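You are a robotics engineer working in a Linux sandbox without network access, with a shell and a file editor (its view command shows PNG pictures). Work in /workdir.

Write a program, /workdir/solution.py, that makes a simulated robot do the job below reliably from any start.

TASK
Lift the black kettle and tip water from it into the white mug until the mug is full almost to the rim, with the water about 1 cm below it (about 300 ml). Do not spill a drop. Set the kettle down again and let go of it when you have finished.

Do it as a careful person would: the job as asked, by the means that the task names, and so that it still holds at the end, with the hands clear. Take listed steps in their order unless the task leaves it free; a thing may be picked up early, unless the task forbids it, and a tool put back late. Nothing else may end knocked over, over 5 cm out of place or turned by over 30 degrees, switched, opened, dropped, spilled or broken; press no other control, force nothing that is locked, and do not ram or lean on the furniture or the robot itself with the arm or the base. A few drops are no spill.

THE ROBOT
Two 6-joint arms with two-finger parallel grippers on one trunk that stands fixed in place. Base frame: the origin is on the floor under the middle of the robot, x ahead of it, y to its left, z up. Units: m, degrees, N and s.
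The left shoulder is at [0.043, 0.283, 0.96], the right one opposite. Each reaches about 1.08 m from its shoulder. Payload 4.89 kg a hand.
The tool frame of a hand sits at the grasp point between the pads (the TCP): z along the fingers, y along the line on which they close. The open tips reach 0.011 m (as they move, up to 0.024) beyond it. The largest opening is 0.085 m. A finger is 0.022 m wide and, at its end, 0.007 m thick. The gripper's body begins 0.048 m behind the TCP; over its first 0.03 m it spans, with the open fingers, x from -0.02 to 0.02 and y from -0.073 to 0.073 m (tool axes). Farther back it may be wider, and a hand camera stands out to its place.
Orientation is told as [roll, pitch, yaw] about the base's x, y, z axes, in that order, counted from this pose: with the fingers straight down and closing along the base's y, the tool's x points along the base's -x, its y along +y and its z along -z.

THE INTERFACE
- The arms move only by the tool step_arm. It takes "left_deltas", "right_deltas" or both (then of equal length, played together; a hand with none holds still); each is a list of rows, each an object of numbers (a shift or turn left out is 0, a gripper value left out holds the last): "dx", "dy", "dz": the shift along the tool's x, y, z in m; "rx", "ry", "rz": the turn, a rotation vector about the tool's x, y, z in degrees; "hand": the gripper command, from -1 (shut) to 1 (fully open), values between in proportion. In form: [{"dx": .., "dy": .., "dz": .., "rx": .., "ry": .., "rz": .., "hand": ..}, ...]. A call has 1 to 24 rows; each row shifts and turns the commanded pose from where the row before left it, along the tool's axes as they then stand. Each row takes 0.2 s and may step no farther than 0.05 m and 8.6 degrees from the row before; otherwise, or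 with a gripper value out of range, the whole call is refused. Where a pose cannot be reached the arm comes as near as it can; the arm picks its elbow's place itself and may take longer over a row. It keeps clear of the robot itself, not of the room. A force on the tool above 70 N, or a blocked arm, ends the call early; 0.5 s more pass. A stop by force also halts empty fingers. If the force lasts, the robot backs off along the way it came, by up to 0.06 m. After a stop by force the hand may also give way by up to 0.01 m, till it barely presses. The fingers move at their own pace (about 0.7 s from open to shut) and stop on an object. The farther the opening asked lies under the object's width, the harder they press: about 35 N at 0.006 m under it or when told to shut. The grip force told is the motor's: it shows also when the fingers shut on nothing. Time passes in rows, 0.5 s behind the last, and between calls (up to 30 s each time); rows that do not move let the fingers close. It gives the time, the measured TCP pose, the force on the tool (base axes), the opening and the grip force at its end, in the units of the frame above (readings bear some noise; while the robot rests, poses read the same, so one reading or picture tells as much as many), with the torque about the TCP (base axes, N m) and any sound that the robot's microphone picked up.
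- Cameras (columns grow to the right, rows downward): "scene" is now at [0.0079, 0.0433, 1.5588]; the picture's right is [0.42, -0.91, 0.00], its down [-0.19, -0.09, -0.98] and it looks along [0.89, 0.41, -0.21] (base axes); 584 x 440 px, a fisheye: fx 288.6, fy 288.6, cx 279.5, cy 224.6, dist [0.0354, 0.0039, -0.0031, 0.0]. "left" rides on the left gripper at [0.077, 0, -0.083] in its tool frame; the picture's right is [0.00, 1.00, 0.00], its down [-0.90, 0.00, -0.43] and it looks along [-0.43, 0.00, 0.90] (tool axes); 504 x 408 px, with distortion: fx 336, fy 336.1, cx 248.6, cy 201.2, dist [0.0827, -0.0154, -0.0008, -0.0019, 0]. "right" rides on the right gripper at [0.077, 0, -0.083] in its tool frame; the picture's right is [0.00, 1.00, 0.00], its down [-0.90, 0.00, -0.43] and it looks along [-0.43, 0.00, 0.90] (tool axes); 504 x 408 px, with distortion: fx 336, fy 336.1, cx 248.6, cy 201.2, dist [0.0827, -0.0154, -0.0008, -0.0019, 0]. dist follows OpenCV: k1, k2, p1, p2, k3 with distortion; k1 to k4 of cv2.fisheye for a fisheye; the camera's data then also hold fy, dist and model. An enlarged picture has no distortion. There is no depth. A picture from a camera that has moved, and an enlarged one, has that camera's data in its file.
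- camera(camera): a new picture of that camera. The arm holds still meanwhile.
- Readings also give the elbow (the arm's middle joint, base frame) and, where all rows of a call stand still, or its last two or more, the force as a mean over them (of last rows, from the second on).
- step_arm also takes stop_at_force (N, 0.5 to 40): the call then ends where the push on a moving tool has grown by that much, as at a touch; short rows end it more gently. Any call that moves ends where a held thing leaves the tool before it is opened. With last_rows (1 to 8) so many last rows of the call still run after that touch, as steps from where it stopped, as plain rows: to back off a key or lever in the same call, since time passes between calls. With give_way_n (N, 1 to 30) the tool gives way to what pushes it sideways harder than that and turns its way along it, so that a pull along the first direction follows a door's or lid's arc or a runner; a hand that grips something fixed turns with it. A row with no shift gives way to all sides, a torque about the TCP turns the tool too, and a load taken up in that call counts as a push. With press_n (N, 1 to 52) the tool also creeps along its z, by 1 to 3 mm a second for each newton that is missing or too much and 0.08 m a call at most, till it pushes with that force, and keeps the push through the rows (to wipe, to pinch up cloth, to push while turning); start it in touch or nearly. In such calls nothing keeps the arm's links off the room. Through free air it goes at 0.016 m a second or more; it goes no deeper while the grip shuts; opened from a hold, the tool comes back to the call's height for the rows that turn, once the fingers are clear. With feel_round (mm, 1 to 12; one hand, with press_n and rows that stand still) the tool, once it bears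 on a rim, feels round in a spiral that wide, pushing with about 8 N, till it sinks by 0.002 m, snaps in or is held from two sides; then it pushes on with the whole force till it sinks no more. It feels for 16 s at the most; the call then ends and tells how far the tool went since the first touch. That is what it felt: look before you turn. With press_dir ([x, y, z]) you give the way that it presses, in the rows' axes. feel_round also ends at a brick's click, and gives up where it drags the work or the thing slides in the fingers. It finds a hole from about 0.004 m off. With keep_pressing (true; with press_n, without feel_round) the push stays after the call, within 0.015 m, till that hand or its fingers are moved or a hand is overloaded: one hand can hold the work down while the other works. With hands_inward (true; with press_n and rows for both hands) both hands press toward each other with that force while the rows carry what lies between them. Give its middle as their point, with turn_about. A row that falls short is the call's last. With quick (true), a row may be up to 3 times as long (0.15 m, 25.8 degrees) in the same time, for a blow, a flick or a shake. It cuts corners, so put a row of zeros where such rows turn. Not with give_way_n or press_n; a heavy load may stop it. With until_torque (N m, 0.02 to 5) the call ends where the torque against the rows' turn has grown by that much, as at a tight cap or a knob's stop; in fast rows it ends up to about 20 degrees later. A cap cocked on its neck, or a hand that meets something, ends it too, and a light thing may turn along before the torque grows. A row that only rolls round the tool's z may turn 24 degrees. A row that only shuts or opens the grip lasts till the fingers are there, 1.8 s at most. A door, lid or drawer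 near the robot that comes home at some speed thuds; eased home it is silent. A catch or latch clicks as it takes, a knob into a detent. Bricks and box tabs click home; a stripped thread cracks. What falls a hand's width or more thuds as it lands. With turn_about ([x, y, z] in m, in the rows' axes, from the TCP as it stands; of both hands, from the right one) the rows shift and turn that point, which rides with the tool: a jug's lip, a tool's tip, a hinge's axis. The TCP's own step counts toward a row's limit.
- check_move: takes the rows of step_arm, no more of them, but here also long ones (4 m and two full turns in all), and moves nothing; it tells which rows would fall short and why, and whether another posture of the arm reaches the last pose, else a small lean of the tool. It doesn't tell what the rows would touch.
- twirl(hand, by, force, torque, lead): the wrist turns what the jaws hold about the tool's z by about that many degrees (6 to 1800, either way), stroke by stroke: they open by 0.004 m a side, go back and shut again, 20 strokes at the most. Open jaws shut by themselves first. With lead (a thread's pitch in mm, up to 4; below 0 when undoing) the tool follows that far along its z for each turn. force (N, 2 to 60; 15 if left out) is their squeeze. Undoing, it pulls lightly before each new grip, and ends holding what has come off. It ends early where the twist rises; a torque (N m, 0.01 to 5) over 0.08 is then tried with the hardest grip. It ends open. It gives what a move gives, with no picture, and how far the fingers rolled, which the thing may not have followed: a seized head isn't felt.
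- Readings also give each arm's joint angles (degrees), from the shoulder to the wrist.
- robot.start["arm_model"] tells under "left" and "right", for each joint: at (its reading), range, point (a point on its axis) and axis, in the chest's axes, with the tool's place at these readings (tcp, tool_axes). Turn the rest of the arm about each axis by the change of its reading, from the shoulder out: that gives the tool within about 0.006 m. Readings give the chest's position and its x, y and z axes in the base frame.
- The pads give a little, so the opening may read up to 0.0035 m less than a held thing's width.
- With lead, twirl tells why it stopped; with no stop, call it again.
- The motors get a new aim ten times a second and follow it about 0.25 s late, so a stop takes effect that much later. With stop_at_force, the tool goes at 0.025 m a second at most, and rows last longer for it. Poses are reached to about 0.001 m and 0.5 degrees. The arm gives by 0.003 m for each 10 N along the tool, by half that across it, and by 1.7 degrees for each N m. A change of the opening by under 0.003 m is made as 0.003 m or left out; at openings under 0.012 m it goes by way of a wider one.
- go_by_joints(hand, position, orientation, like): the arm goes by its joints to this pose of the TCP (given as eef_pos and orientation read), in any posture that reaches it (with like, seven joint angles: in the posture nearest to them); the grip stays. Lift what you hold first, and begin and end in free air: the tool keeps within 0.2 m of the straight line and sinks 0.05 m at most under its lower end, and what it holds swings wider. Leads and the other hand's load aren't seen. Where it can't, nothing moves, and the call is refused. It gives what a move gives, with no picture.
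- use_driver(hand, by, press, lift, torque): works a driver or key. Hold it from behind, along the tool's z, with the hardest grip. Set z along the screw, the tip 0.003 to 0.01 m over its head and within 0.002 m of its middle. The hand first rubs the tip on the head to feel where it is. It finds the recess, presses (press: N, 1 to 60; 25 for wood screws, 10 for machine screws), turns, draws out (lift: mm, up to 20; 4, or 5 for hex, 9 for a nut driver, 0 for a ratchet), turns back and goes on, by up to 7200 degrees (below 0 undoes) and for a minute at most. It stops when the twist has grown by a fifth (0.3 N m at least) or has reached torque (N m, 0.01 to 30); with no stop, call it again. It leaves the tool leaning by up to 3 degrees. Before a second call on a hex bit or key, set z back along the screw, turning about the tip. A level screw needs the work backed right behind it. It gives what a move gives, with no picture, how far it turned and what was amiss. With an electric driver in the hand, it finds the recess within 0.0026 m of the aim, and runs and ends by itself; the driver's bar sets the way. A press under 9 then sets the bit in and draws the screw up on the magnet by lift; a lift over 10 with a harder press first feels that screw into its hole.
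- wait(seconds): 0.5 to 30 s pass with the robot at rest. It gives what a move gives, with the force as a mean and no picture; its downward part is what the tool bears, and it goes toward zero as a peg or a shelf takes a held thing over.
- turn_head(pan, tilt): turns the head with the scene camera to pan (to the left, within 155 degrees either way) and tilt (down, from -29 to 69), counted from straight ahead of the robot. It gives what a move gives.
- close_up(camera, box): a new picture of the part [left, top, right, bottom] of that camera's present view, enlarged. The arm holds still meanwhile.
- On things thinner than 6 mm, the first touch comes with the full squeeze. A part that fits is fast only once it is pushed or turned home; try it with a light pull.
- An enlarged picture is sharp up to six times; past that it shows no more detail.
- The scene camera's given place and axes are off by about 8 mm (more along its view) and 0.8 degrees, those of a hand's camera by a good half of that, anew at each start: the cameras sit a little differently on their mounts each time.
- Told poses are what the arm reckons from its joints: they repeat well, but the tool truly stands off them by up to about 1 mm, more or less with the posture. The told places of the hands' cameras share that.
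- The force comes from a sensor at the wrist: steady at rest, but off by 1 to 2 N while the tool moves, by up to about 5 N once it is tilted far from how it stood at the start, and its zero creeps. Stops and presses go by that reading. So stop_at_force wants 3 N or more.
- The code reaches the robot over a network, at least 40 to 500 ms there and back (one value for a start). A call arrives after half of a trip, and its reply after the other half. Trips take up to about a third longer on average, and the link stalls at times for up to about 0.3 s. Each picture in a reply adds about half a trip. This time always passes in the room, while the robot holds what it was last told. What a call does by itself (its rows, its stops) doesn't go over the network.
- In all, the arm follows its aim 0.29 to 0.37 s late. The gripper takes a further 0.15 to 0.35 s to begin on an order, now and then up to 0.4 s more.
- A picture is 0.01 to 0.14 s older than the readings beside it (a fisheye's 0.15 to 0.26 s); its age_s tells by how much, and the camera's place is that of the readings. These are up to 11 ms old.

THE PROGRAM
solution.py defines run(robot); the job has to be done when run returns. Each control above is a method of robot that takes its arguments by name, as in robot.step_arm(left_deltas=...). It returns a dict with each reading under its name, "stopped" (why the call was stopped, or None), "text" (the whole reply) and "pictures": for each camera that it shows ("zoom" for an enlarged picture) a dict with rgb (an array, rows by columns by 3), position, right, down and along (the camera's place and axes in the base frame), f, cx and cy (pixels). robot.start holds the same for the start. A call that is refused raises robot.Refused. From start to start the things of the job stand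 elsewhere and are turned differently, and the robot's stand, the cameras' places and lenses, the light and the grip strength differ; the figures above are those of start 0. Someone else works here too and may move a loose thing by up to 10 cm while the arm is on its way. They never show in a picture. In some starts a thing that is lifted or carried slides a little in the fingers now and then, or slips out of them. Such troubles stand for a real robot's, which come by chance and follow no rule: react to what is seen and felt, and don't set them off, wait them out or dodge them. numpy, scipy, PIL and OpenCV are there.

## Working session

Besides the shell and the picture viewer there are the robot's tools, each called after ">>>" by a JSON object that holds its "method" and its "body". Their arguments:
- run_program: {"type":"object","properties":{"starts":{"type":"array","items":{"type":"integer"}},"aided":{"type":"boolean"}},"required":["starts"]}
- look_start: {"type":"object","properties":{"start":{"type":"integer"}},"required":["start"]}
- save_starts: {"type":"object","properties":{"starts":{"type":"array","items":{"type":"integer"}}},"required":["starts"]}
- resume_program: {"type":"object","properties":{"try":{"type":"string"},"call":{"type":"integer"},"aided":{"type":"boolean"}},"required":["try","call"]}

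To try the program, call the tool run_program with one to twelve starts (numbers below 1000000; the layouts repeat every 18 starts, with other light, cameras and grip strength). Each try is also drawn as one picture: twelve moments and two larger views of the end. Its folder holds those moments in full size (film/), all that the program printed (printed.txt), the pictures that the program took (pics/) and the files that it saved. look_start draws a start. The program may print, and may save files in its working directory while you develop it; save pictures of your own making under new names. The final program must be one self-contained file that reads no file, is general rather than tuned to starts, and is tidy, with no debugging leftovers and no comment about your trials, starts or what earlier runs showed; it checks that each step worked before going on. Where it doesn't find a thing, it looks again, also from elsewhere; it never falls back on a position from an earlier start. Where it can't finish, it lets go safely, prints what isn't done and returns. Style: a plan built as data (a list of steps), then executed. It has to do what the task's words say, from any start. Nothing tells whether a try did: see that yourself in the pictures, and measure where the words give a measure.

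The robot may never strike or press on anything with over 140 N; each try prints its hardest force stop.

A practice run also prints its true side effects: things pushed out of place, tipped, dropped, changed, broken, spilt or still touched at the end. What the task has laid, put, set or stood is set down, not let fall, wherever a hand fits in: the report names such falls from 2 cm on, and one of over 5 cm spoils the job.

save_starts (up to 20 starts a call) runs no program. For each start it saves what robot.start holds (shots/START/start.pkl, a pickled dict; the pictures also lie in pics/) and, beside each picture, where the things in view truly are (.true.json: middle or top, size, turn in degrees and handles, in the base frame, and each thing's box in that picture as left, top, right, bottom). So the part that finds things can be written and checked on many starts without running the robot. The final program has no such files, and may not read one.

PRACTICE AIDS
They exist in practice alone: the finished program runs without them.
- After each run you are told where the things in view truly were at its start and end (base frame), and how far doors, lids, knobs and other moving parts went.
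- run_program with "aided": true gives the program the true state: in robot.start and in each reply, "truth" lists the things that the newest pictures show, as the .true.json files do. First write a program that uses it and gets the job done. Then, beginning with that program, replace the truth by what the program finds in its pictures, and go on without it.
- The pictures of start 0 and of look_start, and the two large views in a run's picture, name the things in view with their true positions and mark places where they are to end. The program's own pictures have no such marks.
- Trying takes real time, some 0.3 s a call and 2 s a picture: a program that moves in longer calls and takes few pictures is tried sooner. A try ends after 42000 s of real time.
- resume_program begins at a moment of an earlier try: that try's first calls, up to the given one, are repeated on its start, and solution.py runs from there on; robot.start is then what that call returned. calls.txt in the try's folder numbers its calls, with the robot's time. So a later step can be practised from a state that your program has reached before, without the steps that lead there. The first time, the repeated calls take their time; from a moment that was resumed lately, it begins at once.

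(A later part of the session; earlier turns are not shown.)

```bash
cd /workdir/dev; cat part3.py part4.py
```

```text
# ---------------------------------------------------------------- vision

class Picture:
    """An enlarged (undistorted) picture with the pose of its camera."""

    def __init__(self, data, mount=np.zeros(6)):
        self.rgb = np.asarray(data["rgb"], np.float32)
        axes = np.column_stack([data["right"], data["down"], data["along"]])
        self.told = pose(data["position"], Rotation.from_matrix(axes).as_matrix())
        self.camera = nudged(self.told, mount)
        self.f, self.centre = float(data["f"]), np.array([data["cx"], data["cy"]], float)
        self.size = np.array(self.rgb.shape[1::-1])
        self.hidden = np.zeros(self.rgb.shape[:2], np.uint8)
        self.age, self.layers = float(data.get("age_s", 0.0)), {}

    def seen(self, frame):
        return np.linalg.inv(self.camera) @ frame

    def project(self, seen_points):
        return self.centre + self.f * seen_points[..., :2] / np.maximum(seen_points[..., 2:], 0.02)

    def pixels(self, points):
        return self.project(place(self.seen(np.eye(4)), points))

    def paint(self, mask, parts, seen):
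        for part in parts:
            corners = np.clip(self.project(place(seen, part)), -1e4, 1e4).round().astype(np.int32)
            cv2.fillConvexPoly(mask, cv2.convexHull(corners), 1)
        return mask

    def without(self, *things):
        """The same picture, of no use for measuring where these (parts, frame) pairs stand."""
        other = copy.copy(self)
        other.hidden = self.hidden.copy()
        for parts, frame in things:
            self.paint(other.hidden, parts, self.seen(frame))
        return other

    def marked(self, mask, pixels):
        at = np.clip(np.round(pixels), 0, self.size - 1).astype(int)
        return mask[at[..., 1], at[..., 0]] > 0

    def usable(self, pixels):
        return np.all((pixels > 3) & (pixels < self.size - 4), axis=-1) & ~self.marked(self.hidden, pixels)

    def layer(self, look, blur):
        """A grey picture in which white, black or coloured (unlike the bench) things are bright."""
        key = (look, round(blur, 1))
        if key not in self.layers:
            rgb = self.rgb / max(self.rgb.mean(), 20.0)
            if look == "coloured":
                tint = rgb - rgb.mean(axis=2, keepdims=True)
                usual = unit(np.median(tint, axis=(0, 1)))
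                grey = np.linalg.norm(tint - (tint @ usual).clip(0)[..., None] * usual, axis=2)
            else:
                grey = rgb.min(axis=2) if look == "white" else -rgb.max(axis=2)
            self.layers[key] = cv2.GaussianBlur(grey.astype(np.float32), (0, 0), key[1])
        return self.layers[key]


def sample(image, pixels):
    flat = pixels.reshape(-1, pixels.shape[-2], 2).astype(np.float32)
    values = cv2.remap(image, flat, None, cv2.INTER_LINEAR, borderMode=cv2.BORDER_REPLICATE)
    return values.reshape(pixels.shape[:-1] + image.shape[2:])


def outline(picture, shape, seen):
    """Visible points of the shape's silhouette (own frame) and their outward normals in the picture."""
    spacing = 0.004 * picture.f / seen[2, 3]
    points, normals = [], []
    for part in shape.parts:
        flat = picture.project(place(seen, part)).astype(np.float32)
        hull = cv2.convexHull(flat, returnPoints=False).ravel()
        loop = np.append(hull, hull[0])
        sides = np.diff(flat[loop], axis=0)
        run = np.append(0, np.cumsum(np.linalg.norm(sides, axis=1)))
        stops = np.arange(0.5 * spacing, run[-1], spacing)
        side = sides[np.searchsorted(run, stops) - 1]
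        points.append(np.column_stack([np.interp(stops, run, c) for c in part[loop].T]))
        normals.append(side[:, ::-1] * [1, -1] / np.linalg.norm(side, axis=1, keepdims=True))
    points, normals = np.vstack(points), np.vstack(normals)
    flat = picture.project(place(seen, points))
    itself = picture.paint(np.zeros_like(picture.hidden), [*shape.parts, *shape.cover], seen)
    keep = picture.usable(flat) & ~picture.marked(itself, flat + 2.5 * normals)
    if shape.facing is not None:
        keep &= seen[:3, :3] @ shape.facing @ unit(place(seen, shape.parts[0][0])) < -0.45
    return points[keep], normals[keep]


def find_edges(picture, shape, seen, reach):
    """Looks within reach (m) across the silhouette: points, normals (m a pixel), edges, their weights."""
    points, normals = outline(picture, shape, seen)
    if not len(points):
        return points, normals, normals, np.zeros(0)
    scale = picture.f / seen[2, 3]
    flat = picture.project(place(seen, points))
    steps = np.arange(-np.ceil(reach * scale) - 3, np.ceil(reach * scale) + 4)
    lines = flat[:, None] + steps[:, None] * normals[:, None]
    along = normals[:, None, ::-1] * [-1, 1]
    grey = picture.layer(shape.look, 1.0)
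    profile = np.mean([sample(grey, lines + k * along) for k in (-3, -1.5, 0, 1.5, 3)], axis=0)
    drop, steps = profile[:, :-4] - profile[:, 4:], steps[2:-2]
    before, peak, after = drop[:, :-2], drop[:, 1:-1], drop[:, 2:]
    peaks = peak.clip(0) * (peak >= np.maximum(before, after))
    best = (peaks ** 0.5 * np.exp(-0.5 * (steps[1:-1] / steps[-1]) ** 2)).argmax(axis=1)
    before, peak, after = (a[np.arange(len(points)), best] for a in (before, peaks, after))
    between = np.clip(0.5 * (after - before) / np.maximum(2 * peak - before - after, 1e-6), -1, 1)
    edges = flat + (steps[best + 1] + between)[:, None] * normals
    return points, normals / scale, edges, np.clip((peak - 0.05) / 0.15, 0, 1)


def fit(sightings, start, spread, reaches=(0.010, 0.006, 0.004, 0.003, 0.002)):
    """Adjusts parameters until the things' silhouettes lie on the pictures' edges.

    sightings(parameters) lists (picture, thing, pose of the thing as the camera sees it); spread is
    the expected size of each parameter. Returns the parameters and, for each sighting, the share
    of its silhouette that lies on an edge.
    """
    x, spread = np.array(start, float) / spread, np.asarray(spread, float)
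    for reach in reaches:
        found = [[np.concatenate(a) for a in zip(*(find_edges(picture, s, seen, reach) for s in thing))]
                 for picture, thing, seen in sightings(x * spread)]
        strength = np.concatenate([f[3] for f in found])

        def misses(values):
            return [np.sum((picture.project(place(seen, points)) - edges) * normals, axis=1)
                    for (picture, _, seen), (points, normals, edges, _) in zip(sightings(values * spread), found)]

        miss = np.concatenate(misses(x))
        slope = np.column_stack([(np.concatenate(misses(x + d)) - miss) / 0.01 for d in 0.01 * np.eye(len(x))])
        step = np.zeros(len(x))
        for width in reach * np.array([0.6, 0.45, 0.35, 0.3]):
            weight = strength / (1 + ((miss + slope @ step) / width) ** 2) ** 2 / EDGE_NOISE ** 2
            step = -np.linalg.solve(slope.T @ (slope * weight[:, None]) + np.eye(len(x)),
                                    slope.T @ (weight * miss) + x)
        x = x + step
    return x * spread, [float(np.sum(f[3] * (np.abs(m) < 0.0012)) / max(len(m), 40))
                        for f, m in zip(found, misses(x))]


def contrast(picture, look, seen_points, normals, width):
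    """How clearly a silhouette of that look stands out, for each of many placings of its points."""
    flat = picture.project(seen_points)
    across = width * picture.f / np.median(seen_points[..., 2])
    grey = picture.layer(look, across / 2)
    drop = sample(grey, flat - across * normals) - sample(grey, flat + across * normals)
    return np.mean(np.clip(drop, -0.2, 0.4) * picture.usable(flat), axis=1)


def track(pictures, thing, guess, spread, pivot=np.zeros(3)):
    """The pose of a thing that stands within about twice the spread of the guess, and its support."""
    spread = np.maximum(spread, 1e-6)

    def sightings(change):
        return [(p, thing, p.seen(nudged(guess, change, pivot))) for p in pictures]

    changes = np.random.default_rng(0).normal(size=(2500, 6)) * spread
    changes[0] = 0
    turns = Rotation.from_rotvec(np.radians(changes[:, 3:])).as_matrix()
    scores = np.zeros(len(changes))
    for picture, _, seen in sightings(changes[0]):
        points, normals = (a[::2] for a in outline(picture, thing[0], seen))
        if len(points):
            moved = (points - pivot) @ turns.transpose(0, 2, 1) + pivot + changes[:, None, :3]
            scores += contrast(picture, thing[0].look, place(seen, moved), normals, 0.004)
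    fits = [fit(sightings, changes[i], spread) for i in [0, *np.argsort(-scores)[:3]]]
    change, support = max(fits, key=lambda f: np.mean(f[1]))
    return nudged(guess, change, pivot), float(np.mean(support))


def search_bench(picture, look, body, least):
    """Places on the bench where an upright round body of that look stands out, the clearest first."""
    eye, along = picture.camera[:3, 3], picture.camera[:3, :3] @ [*((picture.size / 2 - picture.centre) / picture.f), 1]
    middle = eye + along * (BENCH + 0.05 - eye[2]) / along[2] - 0.05 * UP
    whole = copy.copy(picture)
    whole.hidden = np.zeros_like(picture.hidden)
    points, normals = (a[::2] for a in outline(whole, Shape(look, [body]), picture.seen(pose(middle))))
    if not len(points):
        return []
    grid = np.stack(np.meshgrid(np.arange(0.45, 1.2, 0.007), np.arange(-0.7, 0.6, 0.007), [BENCH]), -1).reshape(-1, 3)
    swing = np.arctan2(*(grid - eye).T[1::-1]) - np.arctan2(*(middle - eye)[1::-1])
    turns = Rotation.from_rotvec(swing[:, None] * UP).as_matrix()
    moved = points @ turns.transpose(0, 2, 1) + grid[:, None]
    score = contrast(picture, look, place(picture.seen(np.eye(4)), moved), normals, 0.006)
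    places = []
    while score.max() > least and len(places) < 8:
        places.append(pose(grid[score.argmax()]))
        score[np.linalg.norm(grid - places[-1][:3, 3], axis=1) < 2 * body[:, 0].max()] = -1
    return places


def standing(kind, position, yaw=0.0):
    return pose([position[0], position[1], BENCH + kind.foot], yaw_pitch(yaw, 0))


def recognise(picture, kind, yaws=(0.0,)):
    """The pose of the thing of that kind in a wide picture, or None."""
    spread = [0.012, 0.012, 0.008, 0.5, 0.5, kind.yaw_spread]
    for spot in search_bench(picture, kind.thing[0].look, kind.body, 0.12)[:4]:
        found, support = max((track([picture], kind.thing, standing(kind, spot[:3, 3], yaw), spread)
                              for yaw in yaws), key=lambda result: result[1])
        if support > FOUND:
            return standing(kind, found[:3, 3], yaw_of(found))
    return None


# ---------------------------------------------------------------- the water

DEPTHS = np.arange(0.001, 0.080, 0.0005)
DEEPEST_SEEN = 0.072    # deeper water may be out of the camera's sight


def wall_steps(picture, mug):
    """For each of DEPTHS, how much the mug's far inner wall turns blue-green there, going down."""
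    eye = place(np.linalg.inv(mug), picture.camera[:3, 3])
    around = np.arctan2(-eye[1], -eye[0]) + np.radians(np.arange(-70, 71))
    depths = np.concatenate([DEPTHS[:3] - 0.0015, DEPTHS, DEPTHS[-3:] + 0.0015])[:, None]
    wall = np.stack(np.broadcast_arrays(MUG_BORE * np.cos(around), MUG_BORE * np.sin(around),
                                        MUG_HEIGHT - depths), axis=-1)
    at_rim = wall + (eye - wall) * (depths / (eye[2] - wall[..., 2]))[..., None]
    flat = picture.pixels(place(mug, wall))
    in_sight = (np.linalg.norm(at_rim[..., :2], axis=-1) < MUG_BORE - 0.0015) | (depths < 0.01)
    visible = picture.usable(flat) & in_sight
    colour = np.log(sample(cv2.GaussianBlur(picture.rgb, (0, 0), 1.0), flat) + 8)
    tint = cv2.blur(colour[..., 1:].mean(axis=-1) - colour[..., 0], (9, 4))
    rise, seen = (tint[6:] - tint[:-6]).clip(-0.05, 0.05), visible[6:] & visible[:-6]
    steps = (rise * seen).sum(axis=1) / np.maximum(seen.sum(axis=1), 50)
    return cv2.GaussianBlur(steps, (1, 0), 0, sigmaY=1.5).ravel()


def waterline(picture, mug, dry_steps):
    """How far under the rim the water stands, or None where none is seen."""
    steps = wall_steps(picture, mug) - dry_steps.clip(0)
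    return float(DEPTHS[steps.argmax()]) if steps.max() > 0.014 else None


def ramp(start, end, step):
    return np.linspace(start, end, 1 + max(1, int(np.ceil(abs(end - start) / step))))


def tipping_back(tilts):
    """These tilts, and then back far enough to stop the stream."""
    return np.r_[tilts, tilts[-1] - 2.0 * np.arange(1, 9)]


class Flow:
    """Predicts the water's depth under the rim from the kettle's tilt over time.

    The sill is the tilt at which the water left in the kettle just reaches the spout. Water runs
    the faster the further the kettle is tipped past it, and the sill rises as the mug fills. Its
    first value, the onset, is guessed from the kettle's weight and then fitted to what is seen.
    """

    USUAL_WEIGHT, USUAL_ONSET, DEGREES_PER_NEWTON = 14.1, 70.7, 3.3    # with half a litre in the kettle
    RISE_PER_DEGREE = 0.00662
    RATE, POWER = 0.202, 1.5
    TICK = 0.05
    TILT_PER_ROW, OPENING_TILT_PER_ROW = 0.6, 1.0    # a trickle spatters, so the stream is opened briskly

    def __init__(self, weight):
        surplus = weight - self.USUAL_WEIGHT
        surplus *= surplus ** 2 / (surplus ** 2 + 1)    # a fraction of a newton is mostly sensor noise
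        self.guess = self.onset = float(np.clip(self.USUAL_ONSET - self.DEGREES_PER_NEWTON * surplus, 45, 78))
        self.ready_tilt = min(55.0, self.guess - 13)
        self.times, self.tilts, self.sightings = [], [], []

    def record(self, start, tilts):
        """Notes a call that began at that time and tilt and had one row for each further tilt."""
        self.times.extend(start + ARM_LAG + ROW_TIME * np.arange(len(tilts)))
        self.tilts.extend(tilts)

    def run_off(self, sill, tilts):
        sills = []
        for tilt in tilts:
            sill = sill + self.TICK * self.RATE * np.maximum(tilt - sill, 0) ** self.POWER
            sills.append(sill)
        return np.array(sills)

    def sills(self, onset, until):
        ticks = np.arange(self.times[0], max(until, self.times[0]) + self.TICK, self.TICK)
        return ticks, self.run_off(onset, np.interp(ticks, self.times, self.tilts))

    def sill(self, time):
        return float(self.sills(self.onset, time)[1][-1]) if self.times else self.onset

    def depth(self, sill, onset):
        return MUG_DEPTH - self.RISE_PER_DEGREE * (sill - onset)

    def water_seen(self):
        return any(depth is not None for _, depth in self.sightings)

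    def see(self, time, depth):
        """Refits the onset to a waterline, or to the fact that none is in sight yet."""
        if depth is None and self.water_seen():
            return
        self.sightings.append((time, depth))
        onsets = self.guess + np.arange(-15, 15, 0.04)
        ticks, sills = self.sills(onsets, time)
        cost = ((onsets - self.guess) / 10) ** 2
        for age, (when, seen) in enumerate(reversed(self.sightings)):
            expected = self.depth(sills[np.abs(ticks - when).argmin()], onsets)
            miss = np.minimum(expected - DEEPEST_SEEN, 0) if seen is None else expected - seen
            cost += 0.3 ** age * (miss / 0.001) ** 2
        self.onset = float(onsets[cost.argmin()])

    def final_depth(self, sill, tilts):
        """The depth after a call through these tilts that begins at that sill."""
        times = ARM_LAG + ROW_TIME * np.arange(len(tilts))
        sills = self.run_off(sill, np.interp(np.arange(0, times[-1], self.TICK), times, tilts))
        return self.depth(sills[-1], self.onset)

    def next_tilts(self, time, tilt, pause):
        """The tilts of a call that begins at that time and tilt, and whether it ends the pour.

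        The pour ends, by tipping back at the right moment, once no time is left for another look,
        which holds the kettle still for the pause.
        """
        sill = self.sill(time)
        full_sill = self.onset + (MUG_DEPTH - WANTED_DEPTH) / self.RISE_PER_DEGREE
        counts = np.arange(17)
        course = np.minimum(tilt + self.OPENING_TILT_PER_ROW * counts, max(tilt, sill) + self.TILT_PER_ROW * counts)
        course = np.minimum(course, max(tilt, min(full_sill + 1.5, MOST_TILT)))
        depths = np.array([self.final_depth(sill, tipping_back(course[:rows + 1])) for rows in counts])
        rows = 5.5 + np.clip((sill - tilt) / self.OPENING_TILT_PER_ROW, 0, 10)
        if depths[-1] < WANTED_DEPTH:
            needed = np.abs(depths - WANTED_DEPTH).argmin()
            rows = min(rows, needed - (CALL_TAIL + pause) / ROW_TIME - 2)
            if rows < 1:
                return tipping_back(course[:needed + 1]), True
        return course[:int(rows) + 1], False
```

```bash
cd /workdir/dev; cat part5.py part7.py hooks.py
```

```text
# ---------------------------------------------------------------- the robot

PARKED = {"left": pose([0.36, 0.42, 1.30], FINGERS_DOWN), "right": pose([0.33, -0.40, 1.27], FINGERS_DOWN)}
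FELL_SHORT = "it fell short"
HAND_BALLS = np.array([[0, 0.04, -0.04, 0.033], [0, -0.04, -0.04, 0.033], [0, 0.04, 0, 0.018],
                       [0, -0.04, 0, 0.018], [0.09, 0, -0.095, 0.026]])


def view(target, azimuth, elevation, reach):
    """The tool pose at which the hand's camera looks at the target from that direction, fingers above it."""
    axes = yaw_pitch(azimuth + 180, elevation)
    return pose(target - reach * axes[:, 0], axes[:, [1, 2, 0]]) @ np.linalg.inv(HAND_CAMERA)


class Arm:
    """One arm's kinematics and moves."""

    def __init__(self, robot, readings, side):
        self.robot, self.readings, self.side = robot, readings, side
        model = robot.start["arm_model"][side]
        chest = pose(readings["chest position"], np.transpose(readings["chest axes"]))
        self.used = [i for i, axis in enumerate(model["axis"]) if np.linalg.norm(axis) > 0.5]
        self.rest = np.array(model["at"], float)[self.used]
        self.low, self.high = (np.array(model["range"], float)[self.used] + [3, -3]).T
        self.points = place(chest, np.array(model["point"])[self.used])
        self.axes = [chest[:3, :3] @ unit(model["axis"][i]) for i in self.used]
        self.tool = chest @ pose(model["tcp"], Rotation.from_matrix(np.transpose(model["tool_axes"])).as_matrix())
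        self.aim = self.pose()

    def read(self, name):
        return np.array(self.readings[f"{self.side}_{name}"], float)

    def pose(self):
        axes = Rotation.from_euler("xyz", self.read("orientation"), degrees=True).as_matrix()
        return pose(self.read("eef_pos"), axes @ FINGERS_DOWN)

    def joints(self):
        return self.read("joint angles")[self.used]

    def forward(self, joints):
        """The tool's pose, and a point on each joint's axis with its direction."""
        frame, points, axes = np.eye(4), [], []
        for point, axis, change in zip(self.points, self.axes, joints - self.rest):
            points.append(place(frame, point))
            axes.append(frame[:3, :3] @ axis)
            frame = nudged(frame, np.r_[0, 0, 0, axis * change], point)
        return frame @ self.tool, np.array(points), np.array(axes)

    def inverse(self, goal, joints=None):
        joints = self.joints() if joints is None else joints
        for _ in range(40):
            tool, points, axes = self.forward(joints)
            miss = np.r_[goal[:3, 3] - tool[:3, 3], 0.3 * cv2.Rodrigues(goal[:3, :3] @ tool[:3, :3].T)[0].ravel()]
            if np.linalg.norm(miss) < 3e-4:
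                return joints
            slope = np.vstack([np.cross(axes, tool[:3, 3] - points).T, 0.3 * axes.T])
            step = np.degrees(np.linalg.solve(slope.T @ slope + 1e-5 * np.eye(6), slope.T @ miss))
            joints = np.clip(joints + step * min(1, 20 / np.abs(step).max()), self.low, self.high)
        return None

    def balls(self, joints):
        """Arm and hand as balls."""
        tool, points, axes = self.forward(joints)
        shoulder, elbow, fore, inner, outer = *points[1:5], place(tool, [0, 0, -0.242])
        upper = elbow + axes[2] * ((shoulder - elbow) @ axes[2])
        links = [(shoulder, upper, 6, 0.06),
                 (upper + 0.02 * unit(upper - elbow), elbow, 4, 0.06),
                 (elbow, fore, 8, 0.045),
                 (fore + 0.03 * unit(fore - inner), inner, 4, 0.045),
                 (inner + 0.03 * unit(inner - outer), outer, 4, 0.045),
                 (*place(tool, [[0, 0, -0.272], [0, 0, -0.085]]), 6, 0.045)]
        return np.vstack([*(np.linspace([*a, radius], [*b, radius], count) for a, b, count, radius in links),
                          np.column_stack([place(tool, HAND_BALLS[:, :3]), HAND_BALLS[:, 3]])])

    def sweep(self, path, least_bend=15):
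        """The balls that the arm passes through, or None if it cannot follow with its elbow bent."""
        joints, balls = None, []
        for goal in path:
            joints = self.inverse(goal, joints)
            if joints is None or joints[2] < least_bend or not 12 < joints[4] < 165:
                return None
            balls.append(self.balls(joints))
        return np.vstack(balls)

    def shortfall(self):
        """How far the tool stands from its aim, in units of what is usual."""
        return max(distance(self.aim, self.pose()) / 0.002, angle(self.aim, self.pose()))

    def follow(self, path, hand=None, **options):
        """Plays the path, a row for each pose. Returns why it was stopped, if it was."""
        for first in range(0, len(path), 24):
            poses, rows = [self.aim, *path[first:first + 24]], []
            for start, goal in zip(poses, poses[1:]):
                step = np.linalg.inv(start) @ goal
                values = map(float, np.r_[step[:3, 3], turn_vector(step[:3, :3])])
                rows.append(dict(zip(("dx", "dy", "dz", "rx", "ry", "rz"), values)))
                if hand is not None:
                    rows[-1]["hand"] = hand
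            self.readings.update(self.robot.step_arm(**{f"{self.side}_deltas": rows}, **options))
            self.aim = poses[-1]
            stopped = self.readings["stopped"]
            if not stopped and self.shortfall() > 3:
                self.readings.update(self.robot.wait(seconds=0.5))
            short = self.shortfall()
            if stopped or short > 1:
                self.aim = self.pose()
            if stopped or short > 3:
                return stopped or FELL_SHORT
        return None

    def move(self, goal, step=0.04, turn_step=7.0, **options):
        stopped = self.follow(line(self.aim, goal, step, turn_step), **options)
        if stopped == FELL_SHORT:
            stopped = self.follow(line(self.aim, goal, step, turn_step), **options)
        if stopped:
            raise Trouble(f"the {self.side} arm did not arrive: {stopped}")


class Rig:
    """The robot: its latest readings, its arms and its cameras."""

    def __init__(self, robot):
        self.robot, self.readings = robot, dict(robot.start)
        self.left, self.right = (Arm(robot, self.readings, side) for side in ("left", "right"))
        self.mount = np.zeros(6)

    def wait(self, seconds):
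        self.readings.update(self.robot.wait(seconds=seconds))

    def upward_force(self):
        self.wait(1.5)
        return float(self.right.read("mean force")[2])

    def close_up(self, camera, slopes):
        """Enlarges the part of a view between two corners, given as slopes from its axis."""
        lens = self.robot.start["pictures"][camera]
        size = np.array(lens["rgb"].shape[1::-1])
        low, high = np.array([lens["cx"], lens["cy"]]) + lens["f"] * np.array(slopes)
        corners = np.r_[np.clip(low, 4, size - 64), np.clip(high, 64, size - 4)]
        return self.robot.close_up(camera=camera, box=[int(c) for c in corners])["pictures"]["zoom"]

    def overview(self, pan, tilt):
        self.readings.update(self.robot.turn_head(pan=pan, tilt=tilt))
        return Picture(self.close_up("scene", [(-0.48, -0.36), (0.48, 0.36)]))

    def picture(self, target=None, radius=None):
        """The left camera's picture of a ball, or of all it sees, without the hands."""
        middle, half = np.zeros(2), 1.0
        if target is not None:
            seen = place(np.linalg.inv(nudged(self.left.pose() @ HAND_CAMERA, self.mount)), target)
            middle, half = seen[:2] / max(seen[2], 0.1), radius / max(seen[2], 0.1)
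        return Picture(self.close_up("left", [middle - half, middle + half]), self.mount).without(
            (OPEN_FINGERS, self.left.pose()), (HOLDING_HAND, self.right.pose()))


# ---------------------------------------------------------------- the plan

# act does the step and worked checks it. After trouble the plan goes on at the step named by retry,
# and after trouble in every try at the one named by give_up.
Step = namedtuple("Step", "name text act worked retry give_up")

PLAN = [
    Step("survey", "find the kettle and the white mug", Job.survey, Job.both_found, "survey", "let go"),
    Step("measure", "measure kettle and mug", Job.measure, Job.handle_in_reach, "survey", "let go"),
    Step("take", "take the kettle's handle", Job.take_handle, Job.gripping, "survey", "let go"),
    Step("lift", "lift the kettle", Job.lift, Job.hangs_free, "lift", "take back"),
    Step("choose", "choose a side to pour from", Job.choose_side, Job.side_chosen, "choose", "take back"),
    Step("bring", "bring the kettle over the mug", Job.bring_over_mug, Job.lip_over_mug, "choose", "take back"),
    Step("aim", "aim the spout", Job.aim_spout, Job.spout_aimed, "choose", "take back"),
    Step("pour", "fill the mug", Job.pour, Job.full, "choose", "take back"),
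    Step("take back", "carry the kettle back", Job.take_back, Job.hangs_free, "take back", "set down"),
    Step("set down", "set the kettle on its base", Job.set_down, Job.seated, "set down", "let go"),
    Step("let go", "let go of the kettle", Job.let_go, Job.hand_empty, "let go", "withdraw"),
    Step("withdraw", "take the hands clear", Job.withdraw, Job.hands_clear, "withdraw", None),
]


def run(robot):
    job, names = Job(robot), [step.name for step in PLAN]
    done, failures, name = set(), Counter(), names[0]
    while name is not None:
        index = names.index(name)
        step = PLAN[index]
        try:
            step.act(job)
            if not step.worked(job):
                raise Trouble("the check failed")
            done.add(name)
            name = names[index + 1] if index + 1 < len(PLAN) else None
        except (Trouble, robot.Refused) as trouble:
            print(f"Could not {step.text}: {trouble}")
            failures[name] += 1
            again = failures[name] < TRIES
            if isinstance(trouble, Slipped):
                name = "survey" if again and not job.full() else "let go"
            else:
                name = step.retry if again else step.give_up
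    missing = [step.text for step in PLAN if step.name not in done]
    print("Not done: " + "; ".join(missing) if missing else
          f"Done: the water stands {1000 * job.depth:.0f} mm under the rim.")


# ======== DEV HOOKS
import pickle, time, traceback
np.set_printoptions(precision=4, suppress=True, linewidth=200)
_log = open("log.txt", "w", buffering=1)
def log(*a): print(*a, file=_log)
_KP={('kettle','centre'):[-0.031,0,0.098],('kettle','handles'):[-0.125,0,0.113],('kettle lid','pivot'):[-0.062,0,0.199],('kettle lid','handles'):[0.013,0,0.222],('kettle lid','centre'):[-0.003,0,0.199],('kettle switch','pivot'):[-0.036,0.063,0.022],('kettle switch','centre'):[-0.055,0.097,0.022]}
def _tk(tr):
    A=[];B=[]
    for t in tr or []:
        for (n,f),q in _KP.items():
            if t['name']==n and f in t: A.append(q); B.append(t[f][0] if f=='handles' else t[f])
    if len(A)<4: return None
    A=np.array(A);B=np.array(B); R=Rotation.align_vectors(B-B.mean(0),A-A.mean(0))[0].as_matrix()
    return pose(B.mean(0)-R@A.mean(0),R)
def _kd(K):
    if K is None: return 'None'
    y,t,r=Rotation.from_matrix(K[:3,:3]).as_euler('ZYX',degrees=True)
    return 'foot %s y%.1f t%.1f r%.1f lip %s'%(K[:3,3].round(4),y,t,r,place(K,LIP).round(4))
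_data=[]; _state={'job':None,'truth':None,'step':''}
def _close_up(self,camera,slopes,_f=Rig.close_up):
    orig=self.robot
    class R:
        start=orig.start
        def close_up(s,**k):
            r=orig.close_up(**k); _state['truth']=r.get('truth'); return r
    self.robot=R()
    try: d=_f(self,camera,slopes)
    finally: self.robot=orig
    j=_state['job']
    _data.append(dict(step=_state['step'],pic=d,truth=_state['truth'],read={k:v for k,v in self.readings.items() if k not in('pictures','text','truth','arm_model')},mount=self.mount.copy(),mug=j.mug,held=j.held,base=j.base))
    return d
Rig.close_up=_close_up
def _wrap(cls,name,after):
    f=getattr(cls,name)
    def g(self,*a,**k):
        r=f(self,*a,**k); after(self,r,*a); return r
    setattr(cls,name,g)
_wrap(Job,'watch_kettle',lambda j,r,*a: log('   watch',_kd(j.in_hand()),'| true',_kd(_tk(_state['truth'])),'w',j.right.read('gripper_width'),j.right.read('grip_force'),'dip %.1f'%np.degrees(np.arcsin(-j.right.pose()[2,2])),j.right.joints()[[2,4]]))
_wrap(Job,'inspect',lambda j,r,*a: log('   inspect',a[0].middle,a[2],None if r is None else (r[0][:2,3],round(yaw_of(r[0]),1))))
_wrap(Job,'move_camera',lambda j,r,*a: r or log('   camera move refused',a[0][:3,3]))
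_wrap(Job,'tip',lambda j,r,*a: log('   tip %.2f..%.2f'%(r,j.rig.readings['t']),np.round(a[0],1).tolist(),'F',j.right.read('ft_force'),j.right.read('grip_force'),'cpu %.2f'%time.process_time()))
_wrap(Flow,'see',lambda f,r,*a: log('   see t %.2f'%a[0],a[1],'onset %.2f (guess %.2f)'%(f.onset,f.guess),'true',_kd(_tk(_state['truth']))))
def _fl(j,r,*a):
    K=_tk(_state['truth']); B=j.in_hand(); ax=yaw_pitch(j.pour_yaw,0); rim=j.mug[:3,3]+MUG_HEIGHT*UP
    log('   lip swing',turn_vector(j.swing).round(1),'believed',(1000*(place(B,LIP)-rim)@ax).round(1),'true',None if K is None else (1000*(place(K,LIP)-rim)@ax).round(1),'cpu %.2f'%time.process_time())
_wrap(Job,'follow_lip',_fl)
_wrap(Job,'load',lambda j,r,*a: log('   load %.2f'%r))
_wrap(Job,'lower_by_feel',lambda j,r,*a: log('   felt',r,'F',j.right.read('ft_force'),j.idle_force,'joints',j.right.joints()))
def _tm(): return [(t['name'],t['centre'][:2]) for t in _state['truth'] or [] if 'mug' in t['name']]
_wrap(Job,'locate_other_mugs',lambda j,r,*a: log('   others',[o[:2,3].round(3).tolist() for o in j.other_mugs],'true',_tm()))
_wrap(Job,'watch_mug',lambda j,r,*a: log('   watch mug',r[:3,3],_tm()))
def _follow(self,path,hand=None,_f=Arm.follow,**k):
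    r=_f(self,path,hand,**k)
    for l in self.readings.get('text','').split('\n'):
        if ':' not in l[:40] and not l.startswith('right joints') and not l.startswith('left joints') or 'lean' in l or 'sound' in l: log('   TEXT',l[:150])
    if r: log('   follow',self.side,r[:110],'goal',path[-1][:3,3],'at',self.pose()[:3,3],self.joints())
    return r
Arm.follow=_follow
def _track(pictures,thing,*a,_f=track,**k):
    r=_f(pictures,thing,*a,**k); _state.setdefault('sup',[]).append(round(r[1],2)); return r
track=_track
def _logged(step):
    def act(j):
        _state['job']=j; _state['step']=step.name; _state['sup']=[]; log('STEP',step.name,j.rig.readings['t'])
        if DRY and step.name=='pour':
            j.pour_picture(); j.depth=0.0; return
        try: step.act(j)
        except Trouble as e: log('   TROUBLE',e); raise
        finally: log('   support',_state['sup'][-14:])
        if step.name in('survey','measure'): log('   mug',None if j.mug is None else j.mug[:2,3],'kettle',_kd(j.kettle),'mount',j.rig.mount)
        if step.name=='lift': log('   guess %.2f'%j.flow.guess)
        if step.name=='choose': log('   yaw',j.pour_yaw,j.pour_azimuth,'mug',j.mug[:2,3])
        if step.name in('aim','pour'): log('   mug',j.mug[:3,3],'depth',j.depth)
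        if step.name=='set down': log('   base',j.base[:2,3])
    return step._replace(act=act)
PLAN=[_logged(s) for s in PLAN]
_run=run
def run(robot):
    try: _run(robot)
    finally:
        j=_state['job']; log('END',j.rig.readings['t'])
        for d in _data:
            d['pic']=dict(d['pic']); d['pic']['png']=cv2.imencode('.png',d['pic'].pop('rgb'))[1]
        pickle.dump(dict(data=_data,flow=None if j.flow is None else j.flow.__dict__),open('data2.pkl','wb'))
```

```bash
cd /workdir/dev; cat -n part6.py | sed -n 1,250p
```

```text
     1	# ---------------------------------------------------------------- the job
     2	
     3	HEAD_VIEWS = [(-3, 36), (15, 32), (-20, 40), (0, 48), (30, 36)]
     4	# Views for the left camera, the best first: azimuth, elevation, distance.
     5	MUG_VIEWS = [(130, 48, 0.39), (180, 45, 0.38), (155, 50, 0.40), (110, 52, 0.40), (195, 45, 0.42), (165, 35, 0.50)]
     6	KETTLE_VIEWS = [(165, 30, 0.45), (135, 32, 0.42), (150, 38, 0.48), (180, 35, 0.52)]
     7	BASE_VIEWS = [(azimuth, elevation + 9, reach + 0.05) for azimuth, elevation, reach in KETTLE_VIEWS]
     8	NEIGHBOUR_VIEWS = [(150, 42, 0.52), (170, 42, 0.50), (130, 42, 0.55), (170, 30, 0.55)]
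     9	# Ways to grip the handle, the steadiest first, the others for more reach: swing, dip, depth.
    10	GRIPS = [(0, 30, 0.005), (1, 29, 0.003), (2, 28, 0.002), (3, 27, 0.001), (6, 27, 0.001), (15, 27, 0.001)]
    11	CARRY_LIFT = ABOVE_MUGS + 0.01 - BENCH - SEAT_HEIGHT
    12	SWING_AT_TOUCH = 0.002    # of the kettle's foot towards the spout, as the base takes the weight
    13	LOOSE_IN_HAND = np.array([0.006, 0.005, 0.006, 3.0, 5.0, 3.0])
    14	
    15	
    16	def kettle_balls(kettle):
    17	    return np.column_stack([place(kettle, np.outer([0.04, 0.10, 0.17], UP)), np.full(3, 0.085)])
    18	
    19	
    20	class Job:
    21	    """What is known of the scene, and the steps that work on it."""
    22	
    23	    def __init__(self, robot):
    24	        self.rig = Rig(robot)
    25	        self.left, self.right = self.rig.left, self.rig.right
    26	        self.kettle = self.mug = self.base = None    # poses on the bench
    27	        self.other_mugs = []
    28	        self.at_handle = False                       # the fingers are round the handle or near it
    29	        self.held = self.held_upright = None         # the kettle's pose in the tool frame
    30	        self.swing = np.eye(3)                       # how it has turned there since it was last measured
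    31	        self.idle_force = None                       # what the empty hand reads in its grip pose
    32	        self.pour_yaw = self.pour_azimuth = None     # where the spout points, where the camera stands
    33	        self.dry_steps = self.dry_force = None       # the mug's wall and the hand's load before the pour
    34	        self.flow = self.depth = None
    35	
    36	    # ---- looking
    37	
    38	    def in_hand(self):
    39	        return self.right.pose() @ self.held
    40	
    41	    def right_side(self):
    42	        """The right arm and what it holds, as balls."""
    43	        balls = self.right.balls(self.right.joints())
    44	        return balls if self.held is None else np.vstack([balls, kettle_balls(self.in_hand())])
    45	
    46	    def move_camera(self, goal):
    47	        """Takes the left hand to the goal, clear of the right arm. Tells whether it got there."""
    48	        if distance(self.left.aim, goal) < 0.004 and angle(self.left.aim, goal) < 1:
    49	            return True
    50	        others = self.right_side()
    51	        least = min(0.02, gap(self.left.balls(self.left.joints()), others) - 0.002)
    52	        for via in ([], [shifted(self.left.aim, [-0.05, 0.12, 0.05])], [PARKED["left"]]):
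    53	            stops = [self.left.aim, *via, goal]
    54	            path = [p for a, b in zip(stops, stops[1:]) for p in line(a, b, 0.04, 7)]
    55	            swept = self.left.sweep(path)
    56	            if swept is not None and gap(swept, others) > least:
    57	                return self.left.follow(path) is None
    58	        return False
    59	
    60	    def park_camera(self):
    61	        if not self.move_camera(PARKED["left"]):
    62	            self.left.move(PARKED["left"])
    63	
    64	    def around(self, kind):
    65	        """What else is known to stand where it could hide a thing of that kind, or blend with it."""
    66	        things = [] if self.held is None else [(KETTLE_PARTS, self.in_hand())]
    67	        return things + ([] if kind is A_MUG or self.mug is None else [([CUP], self.mug)])
    68	
    69	    def inspect(self, kind, expected, direction):
    70	        """Looks for the thing from one direction: its pose and a close picture of it, or None."""
    71	        if not self.move_camera(view(expected[:3, 3] + kind.middle * UP, *direction)):
    72	            return None
    73	        found = recognise(self.rig.picture().without(*self.around(kind)), kind, [yaw_of(expected)])
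    74	        if found is None and kind.yaw_spread:
    75	            found = recognise(self.rig.picture().without(*self.around(kind)), kind, range(0, 360, 30))
    76	        if found is None:
    77	            return None
    78	        picture = self.rig.picture(found[:3, 3] + kind.middle * UP, kind.radius).without(*self.around(kind))
    79	        found, support = track([picture], kind.thing, found, [0.006, 0.006, 0.005, 0.4, 0.4, kind.yaw_spread / 3])
    80	        return (standing(kind, found[:3, 3], yaw_of(found)), picture) if support > FOUND else None
    81	
    82	    def locate(self, name, kind, expected, directions, count=1):
    83	        """Looks from one direction after another until the thing was seen so many times."""
    84	        sights = []
    85	        for direction in directions:
    86	            sight = self.inspect(kind, sights[-1][0] if sights else expected, direction)
    87	            sights += [sight] if sight else []
    88	            if len(sights) == count:
    89	                return sights
    90	        raise Trouble(f"the {name} was not found")
    91	
    92	    def locate_other_mugs(self):
    93	        """Looks over the stretch of bench beside the mug that the kettle hangs over while it pours."""
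    94	        target = self.mug[:3, 3] + [0.06, -0.15, 0.05]
    95	        if not any(self.move_camera(view(target, *direction)) for direction in NEIGHBOUR_VIEWS):
    96	            raise Trouble("the bench beside the mug could not be looked at")
    97	        found = search_bench(self.rig.picture().without(*self.around(A_MUG)), "coloured", CUP, 0.11)
    98	        self.other_mugs = [other for other in found if distance(other, self.mug) > 2 * MUG_RADIUS]
    99	
   100	    def watch_kettle(self, views, earlier=()):
   101	        """Measures how the kettle sits in the hand, from the first of the views that shows it."""
   102	        for goal in views:
   103	            if self.move_camera(goal):
   104	                picture = self.rig.picture(place(self.in_hand(), KETTLE_MIDDLE), 0.17).without(
   105	                    ([CUP], self.mug), ([PLATE], self.base))
   106	                for looseness in (LOOSE_IN_HAND, 2.5 * LOOSE_IN_HAND):
   107	                    found, support = track([picture, *earlier], KETTLE, self.in_hand(), looseness, HANDLE_GRIP)
   108	                    if support > FOUND:
   109	                        self.held, self.swing = np.linalg.inv(self.right.pose()) @ found, np.eye(3)
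   110	                        return picture
   111	        self.check_grip()
   112	        raise Trouble("the kettle was not seen in the hand")
   113	
   114	    def watch_mug(self):
   115	        """The mug's pose as the camera sees it from where it is, provided that the mug is still there."""
   116	        picture = self.rig.picture(self.mug[:3, 3] + A_MUG.middle * UP, A_MUG.radius).without(*self.around(A_MUG))
   117	        found, support = track([picture], MUG, self.mug, [0.005, 0.005, 0.002, 0.3, 0.3, 0])
   118	        if support < FOUND or distance(found, self.mug) > 0.012:
   119	            raise Trouble("the mug is not where it was")
   120	        return found
   121	
   122	    def follow_lip(self, picture):
   123	        """Keeps track of the kettle from the front, as it may swing aside in the fingers while it is tipped."""
   124	        def sightings(spin):
   125	            return [(picture, KETTLE_FRONT, picture.seen(nudged(self.in_hand(), np.r_[0, 0, 0, spin], HANDLE_GRIP)))]
   126	
   127	        spin, (support,) = max((fit(sightings, start, [3, 1, 3], (0.016, 0.012, 0.007, 0.004, 0.002))
   128	                                for start in ([0, 0, 0], [5, 0, -5])), key=lambda result: result[1])
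   129	        if support < 0.2:
   130	            raise Trouble("the spout is not where it was")
   131	        spin[1] = 0    # from the front, a change of tilt does not show well enough
   132	        self.held, self.swing = nudged(self.held, np.r_[0, 0, 0, spin], HANDLE_GRIP), self.swing @ turn(spin)
   133	
   134	    def pour_picture(self):
   135	        """A picture into the mug, quickly checked for where spout and mug are."""
   136	        picture = self.rig.picture(self.mug[:3, 3] + (MUG_HEIGHT + 0.035) * UP, 0.12)
   137	        self.follow_lip(picture.without(([CUP], self.mug), ([PLATE], self.base)))
   138	        picture = picture.without(([BODY, LID, SPOUT, FITTINGS[0]], self.in_hand()))
   139	        shift, (support,) = fit(lambda xy: [(picture, MUG, picture.seen(shifted(self.mug, [*xy, 0])))],
   140	                                [0, 0], [0.004, 0.004], (0.006, 0.002))
   141	        if support < 0.35 or np.linalg.norm(shift) > 0.005:
   142	            raise Trouble("the mug is not where it was")
   143	        return picture
   144	
   145	    def base_views(self):
   146	        return [view(self.base[:3, 3] + 0.13 * UP, *direction) for direction in KETTLE_VIEWS]
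   147	
   148	    # ---- holding the kettle
   149	
   150	    def gripping(self):
   151	        return 0.015 < self.right.read("gripper_width") < 0.04
   152	
   153	    def check_grip(self):
   154	        if self.held is None or not self.gripping():
   155	            raise Slipped("the kettle is not in the hand")
   156	
   157	    def load(self):
   158	        return self.idle_force - self.rig.upward_force()
   159	
   160	    def tool_for(self, kettle):
   161	        return kettle @ np.linalg.inv(self.held)
   162	
   163	    def carry(self, kettle, step=0.012, turn_step=3.0):
   164	        path = [self.tool_for(k) for k in line(self.right.aim @ self.held, kettle, step, turn_step)]
   165	        swept = self.right.sweep(path, least_bend=0)
   166	        if swept is not None and gap(swept, self.left.balls(self.left.joints())) < 0.01:
   167	            self.park_camera()
   168	        stopped = self.right.follow(path)
   169	        self.check_grip()
   170	        if stopped:
   171	            raise Trouble(f"the kettle did not arrive: {stopped}")
   172	
   173	    def over_base(self, height):
   174	        """The kettle over its seat, drawn towards the robot only as far as the arm's reach demands.
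   175	
   176	        It swings freely about the line on which the fingers close, so some of that lean is left as it is.
   177	        """
   178	        for back in np.linspace(0, 0.003 + 0.4 * max(height - 0.02, 0), 7):
   179	            kettle = shifted(standing(A_KETTLE, self.base[:2, 3] - [back, 0], yaw_of(self.kettle) + 3), height * UP)
   180	            dip = np.degrees(np.arcsin(-self.tool_for(kettle)[2, 2]))
   181	            kettle = nudged(kettle, np.r_[0, 0, 0, max(LEAST_DIP - dip, 0), 0, 0], 0.09 * UP)
   182	            if self.right.sweep([self.tool_for(kettle)], least_bend=13) is not None:
   183	                break
   184	        return kettle
   185	
   186	    def over_mug(self, tilt, floor=LOW_CLUTTER, yaw=None):
   187	        """The kettle at that tilt with its lip over the mug, as low as is safe."""
   188	        yaw = self.pour_yaw if yaw is None else yaw
   189	        axes, rim = yaw_pitch(yaw, tilt) @ self.swing, self.mug[:3, 3] + MUG_HEIGHT * UP
   190	        lip = rim + yaw_pitch(yaw, 0) @ [-LIP_SHORT_OF_MIDDLE, LIP_LEFT_OF_MIDDLE, LIP_OVER_RIM]
   191	        skin = (KETTLE_SKIN - LIP) @ axes.T + lip
   192	        cones = [(rim, MUG_RADIUS + 0.006, 0.008), (rim, MUG_HANDLE_REACH + 0.003, 0.0)]
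   193	        cones += [(other[:3, 3], MUG_HANDLE_REACH, 0.015) for other in self.other_mugs]
   194	        lowest = np.max([rim[2] + over - 2.5 * (np.linalg.norm((skin - at)[:, :2], axis=1) - radius).clip(0)
   195	                         for at, radius, over in cones], axis=0).clip(floor)
   196	        return pose(lip - axes @ LIP + max(0, np.max(lowest - skin[:, 2])) * UP, axes)
   197	
   198	    def way_in(self, yaw=None):
   199	        """The kettle's poses high over the mug, between being carried and being ready to pour."""
   200	        return [self.over_mug(self.flow.ready_tilt - less, ABOVE_MUGS + 0.015, yaw) for less in (20, 0)]
   201	
   202	    def pour_view(self, azimuth):
   203	        return view(self.mug[:3, 3] + (MUG_HEIGHT + 0.02) * UP, azimuth, 44, 0.39)
   204	
   205	    def side_views(self):
   206	        target = self.mug[:3, 3] + (MUG_HEIGHT + 0.11) * UP - 0.05 * heading(self.pour_yaw)
   207	        azimuths = sorted(range(110, 201, 15), key=lambda a: abs(a - self.pour_yaw - 60))
   208	        return [view(target, azimuth, 28, 0.48) for azimuth in azimuths]
   209	
   210	    # ---- the steps
   211	
   212	    def survey(self):
   213	        self.let_go()
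   214	        self.withdraw()
   215	        self.kettle = self.mug = None
   216	        for pan, tilt in HEAD_VIEWS:
   217	            picture = self.rig.overview(pan, tilt)
   218	            if self.mug is None:
   219	                self.mug = recognise(picture, A_MUG)
   220	            if self.kettle is None:
   221	                self.kettle = recognise(picture.without(*self.around(A_KETTLE)), A_KETTLE, range(0, 360, 30))
   222	            if self.both_found():
   223	                break
   224	
   225	    def both_found(self):
   226	        return self.kettle is not None and self.mug is not None
   227	
   228	    def measure(self):
   229	        """Looks at mug and kettle from two sides each, which also tells how the camera sits on its mount."""
   230	        mugs = self.locate("mug", A_MUG, self.mug, MUG_VIEWS, count=2)
   231	        self.mug = mugs[-1][0]
   232	        kettles = self.locate("kettle", A_KETTLE, self.kettle, KETTLE_VIEWS, count=2)
   233	        self.kettle = kettles[-1][0]
   234	
   235	        def placed(x):
   236	            return shifted(self.mug, [*x[6:8], 0]), nudged(self.kettle, np.r_[x[8:10], 0, 0, 0, x[10]])
   237	
   238	        def sightings(x):
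   239	            return [(picture, kind.thing, np.linalg.inv(nudged(picture.told, x[:6])) @ frame)
   240	                    for sights, kind, frame in zip((mugs, kettles), (A_MUG, A_KETTLE), placed(x))
   241	                    for _, picture in sights]
   242	
   243	        x, support = fit(sightings, np.r_[self.rig.mount, np.zeros(5)], [0.005] * 3 + [0.5] * 3 + [0.02] * 4 + [5],
   244	                         (0.02, 0.015, 0.012, 0.008, 0.005, 0.003, 0.002, 0.002))
   245	        if min(support) < 0.35:
   246	            raise Trouble("the views of mug and kettle do not agree")
   247	        self.rig.mount, (self.mug, self.kettle) = x[:6], placed(x)
   248	
   249	    def grip_pose(self):
   250	        """From the side and a little above, with one finger through the handle under its top arm."""
```

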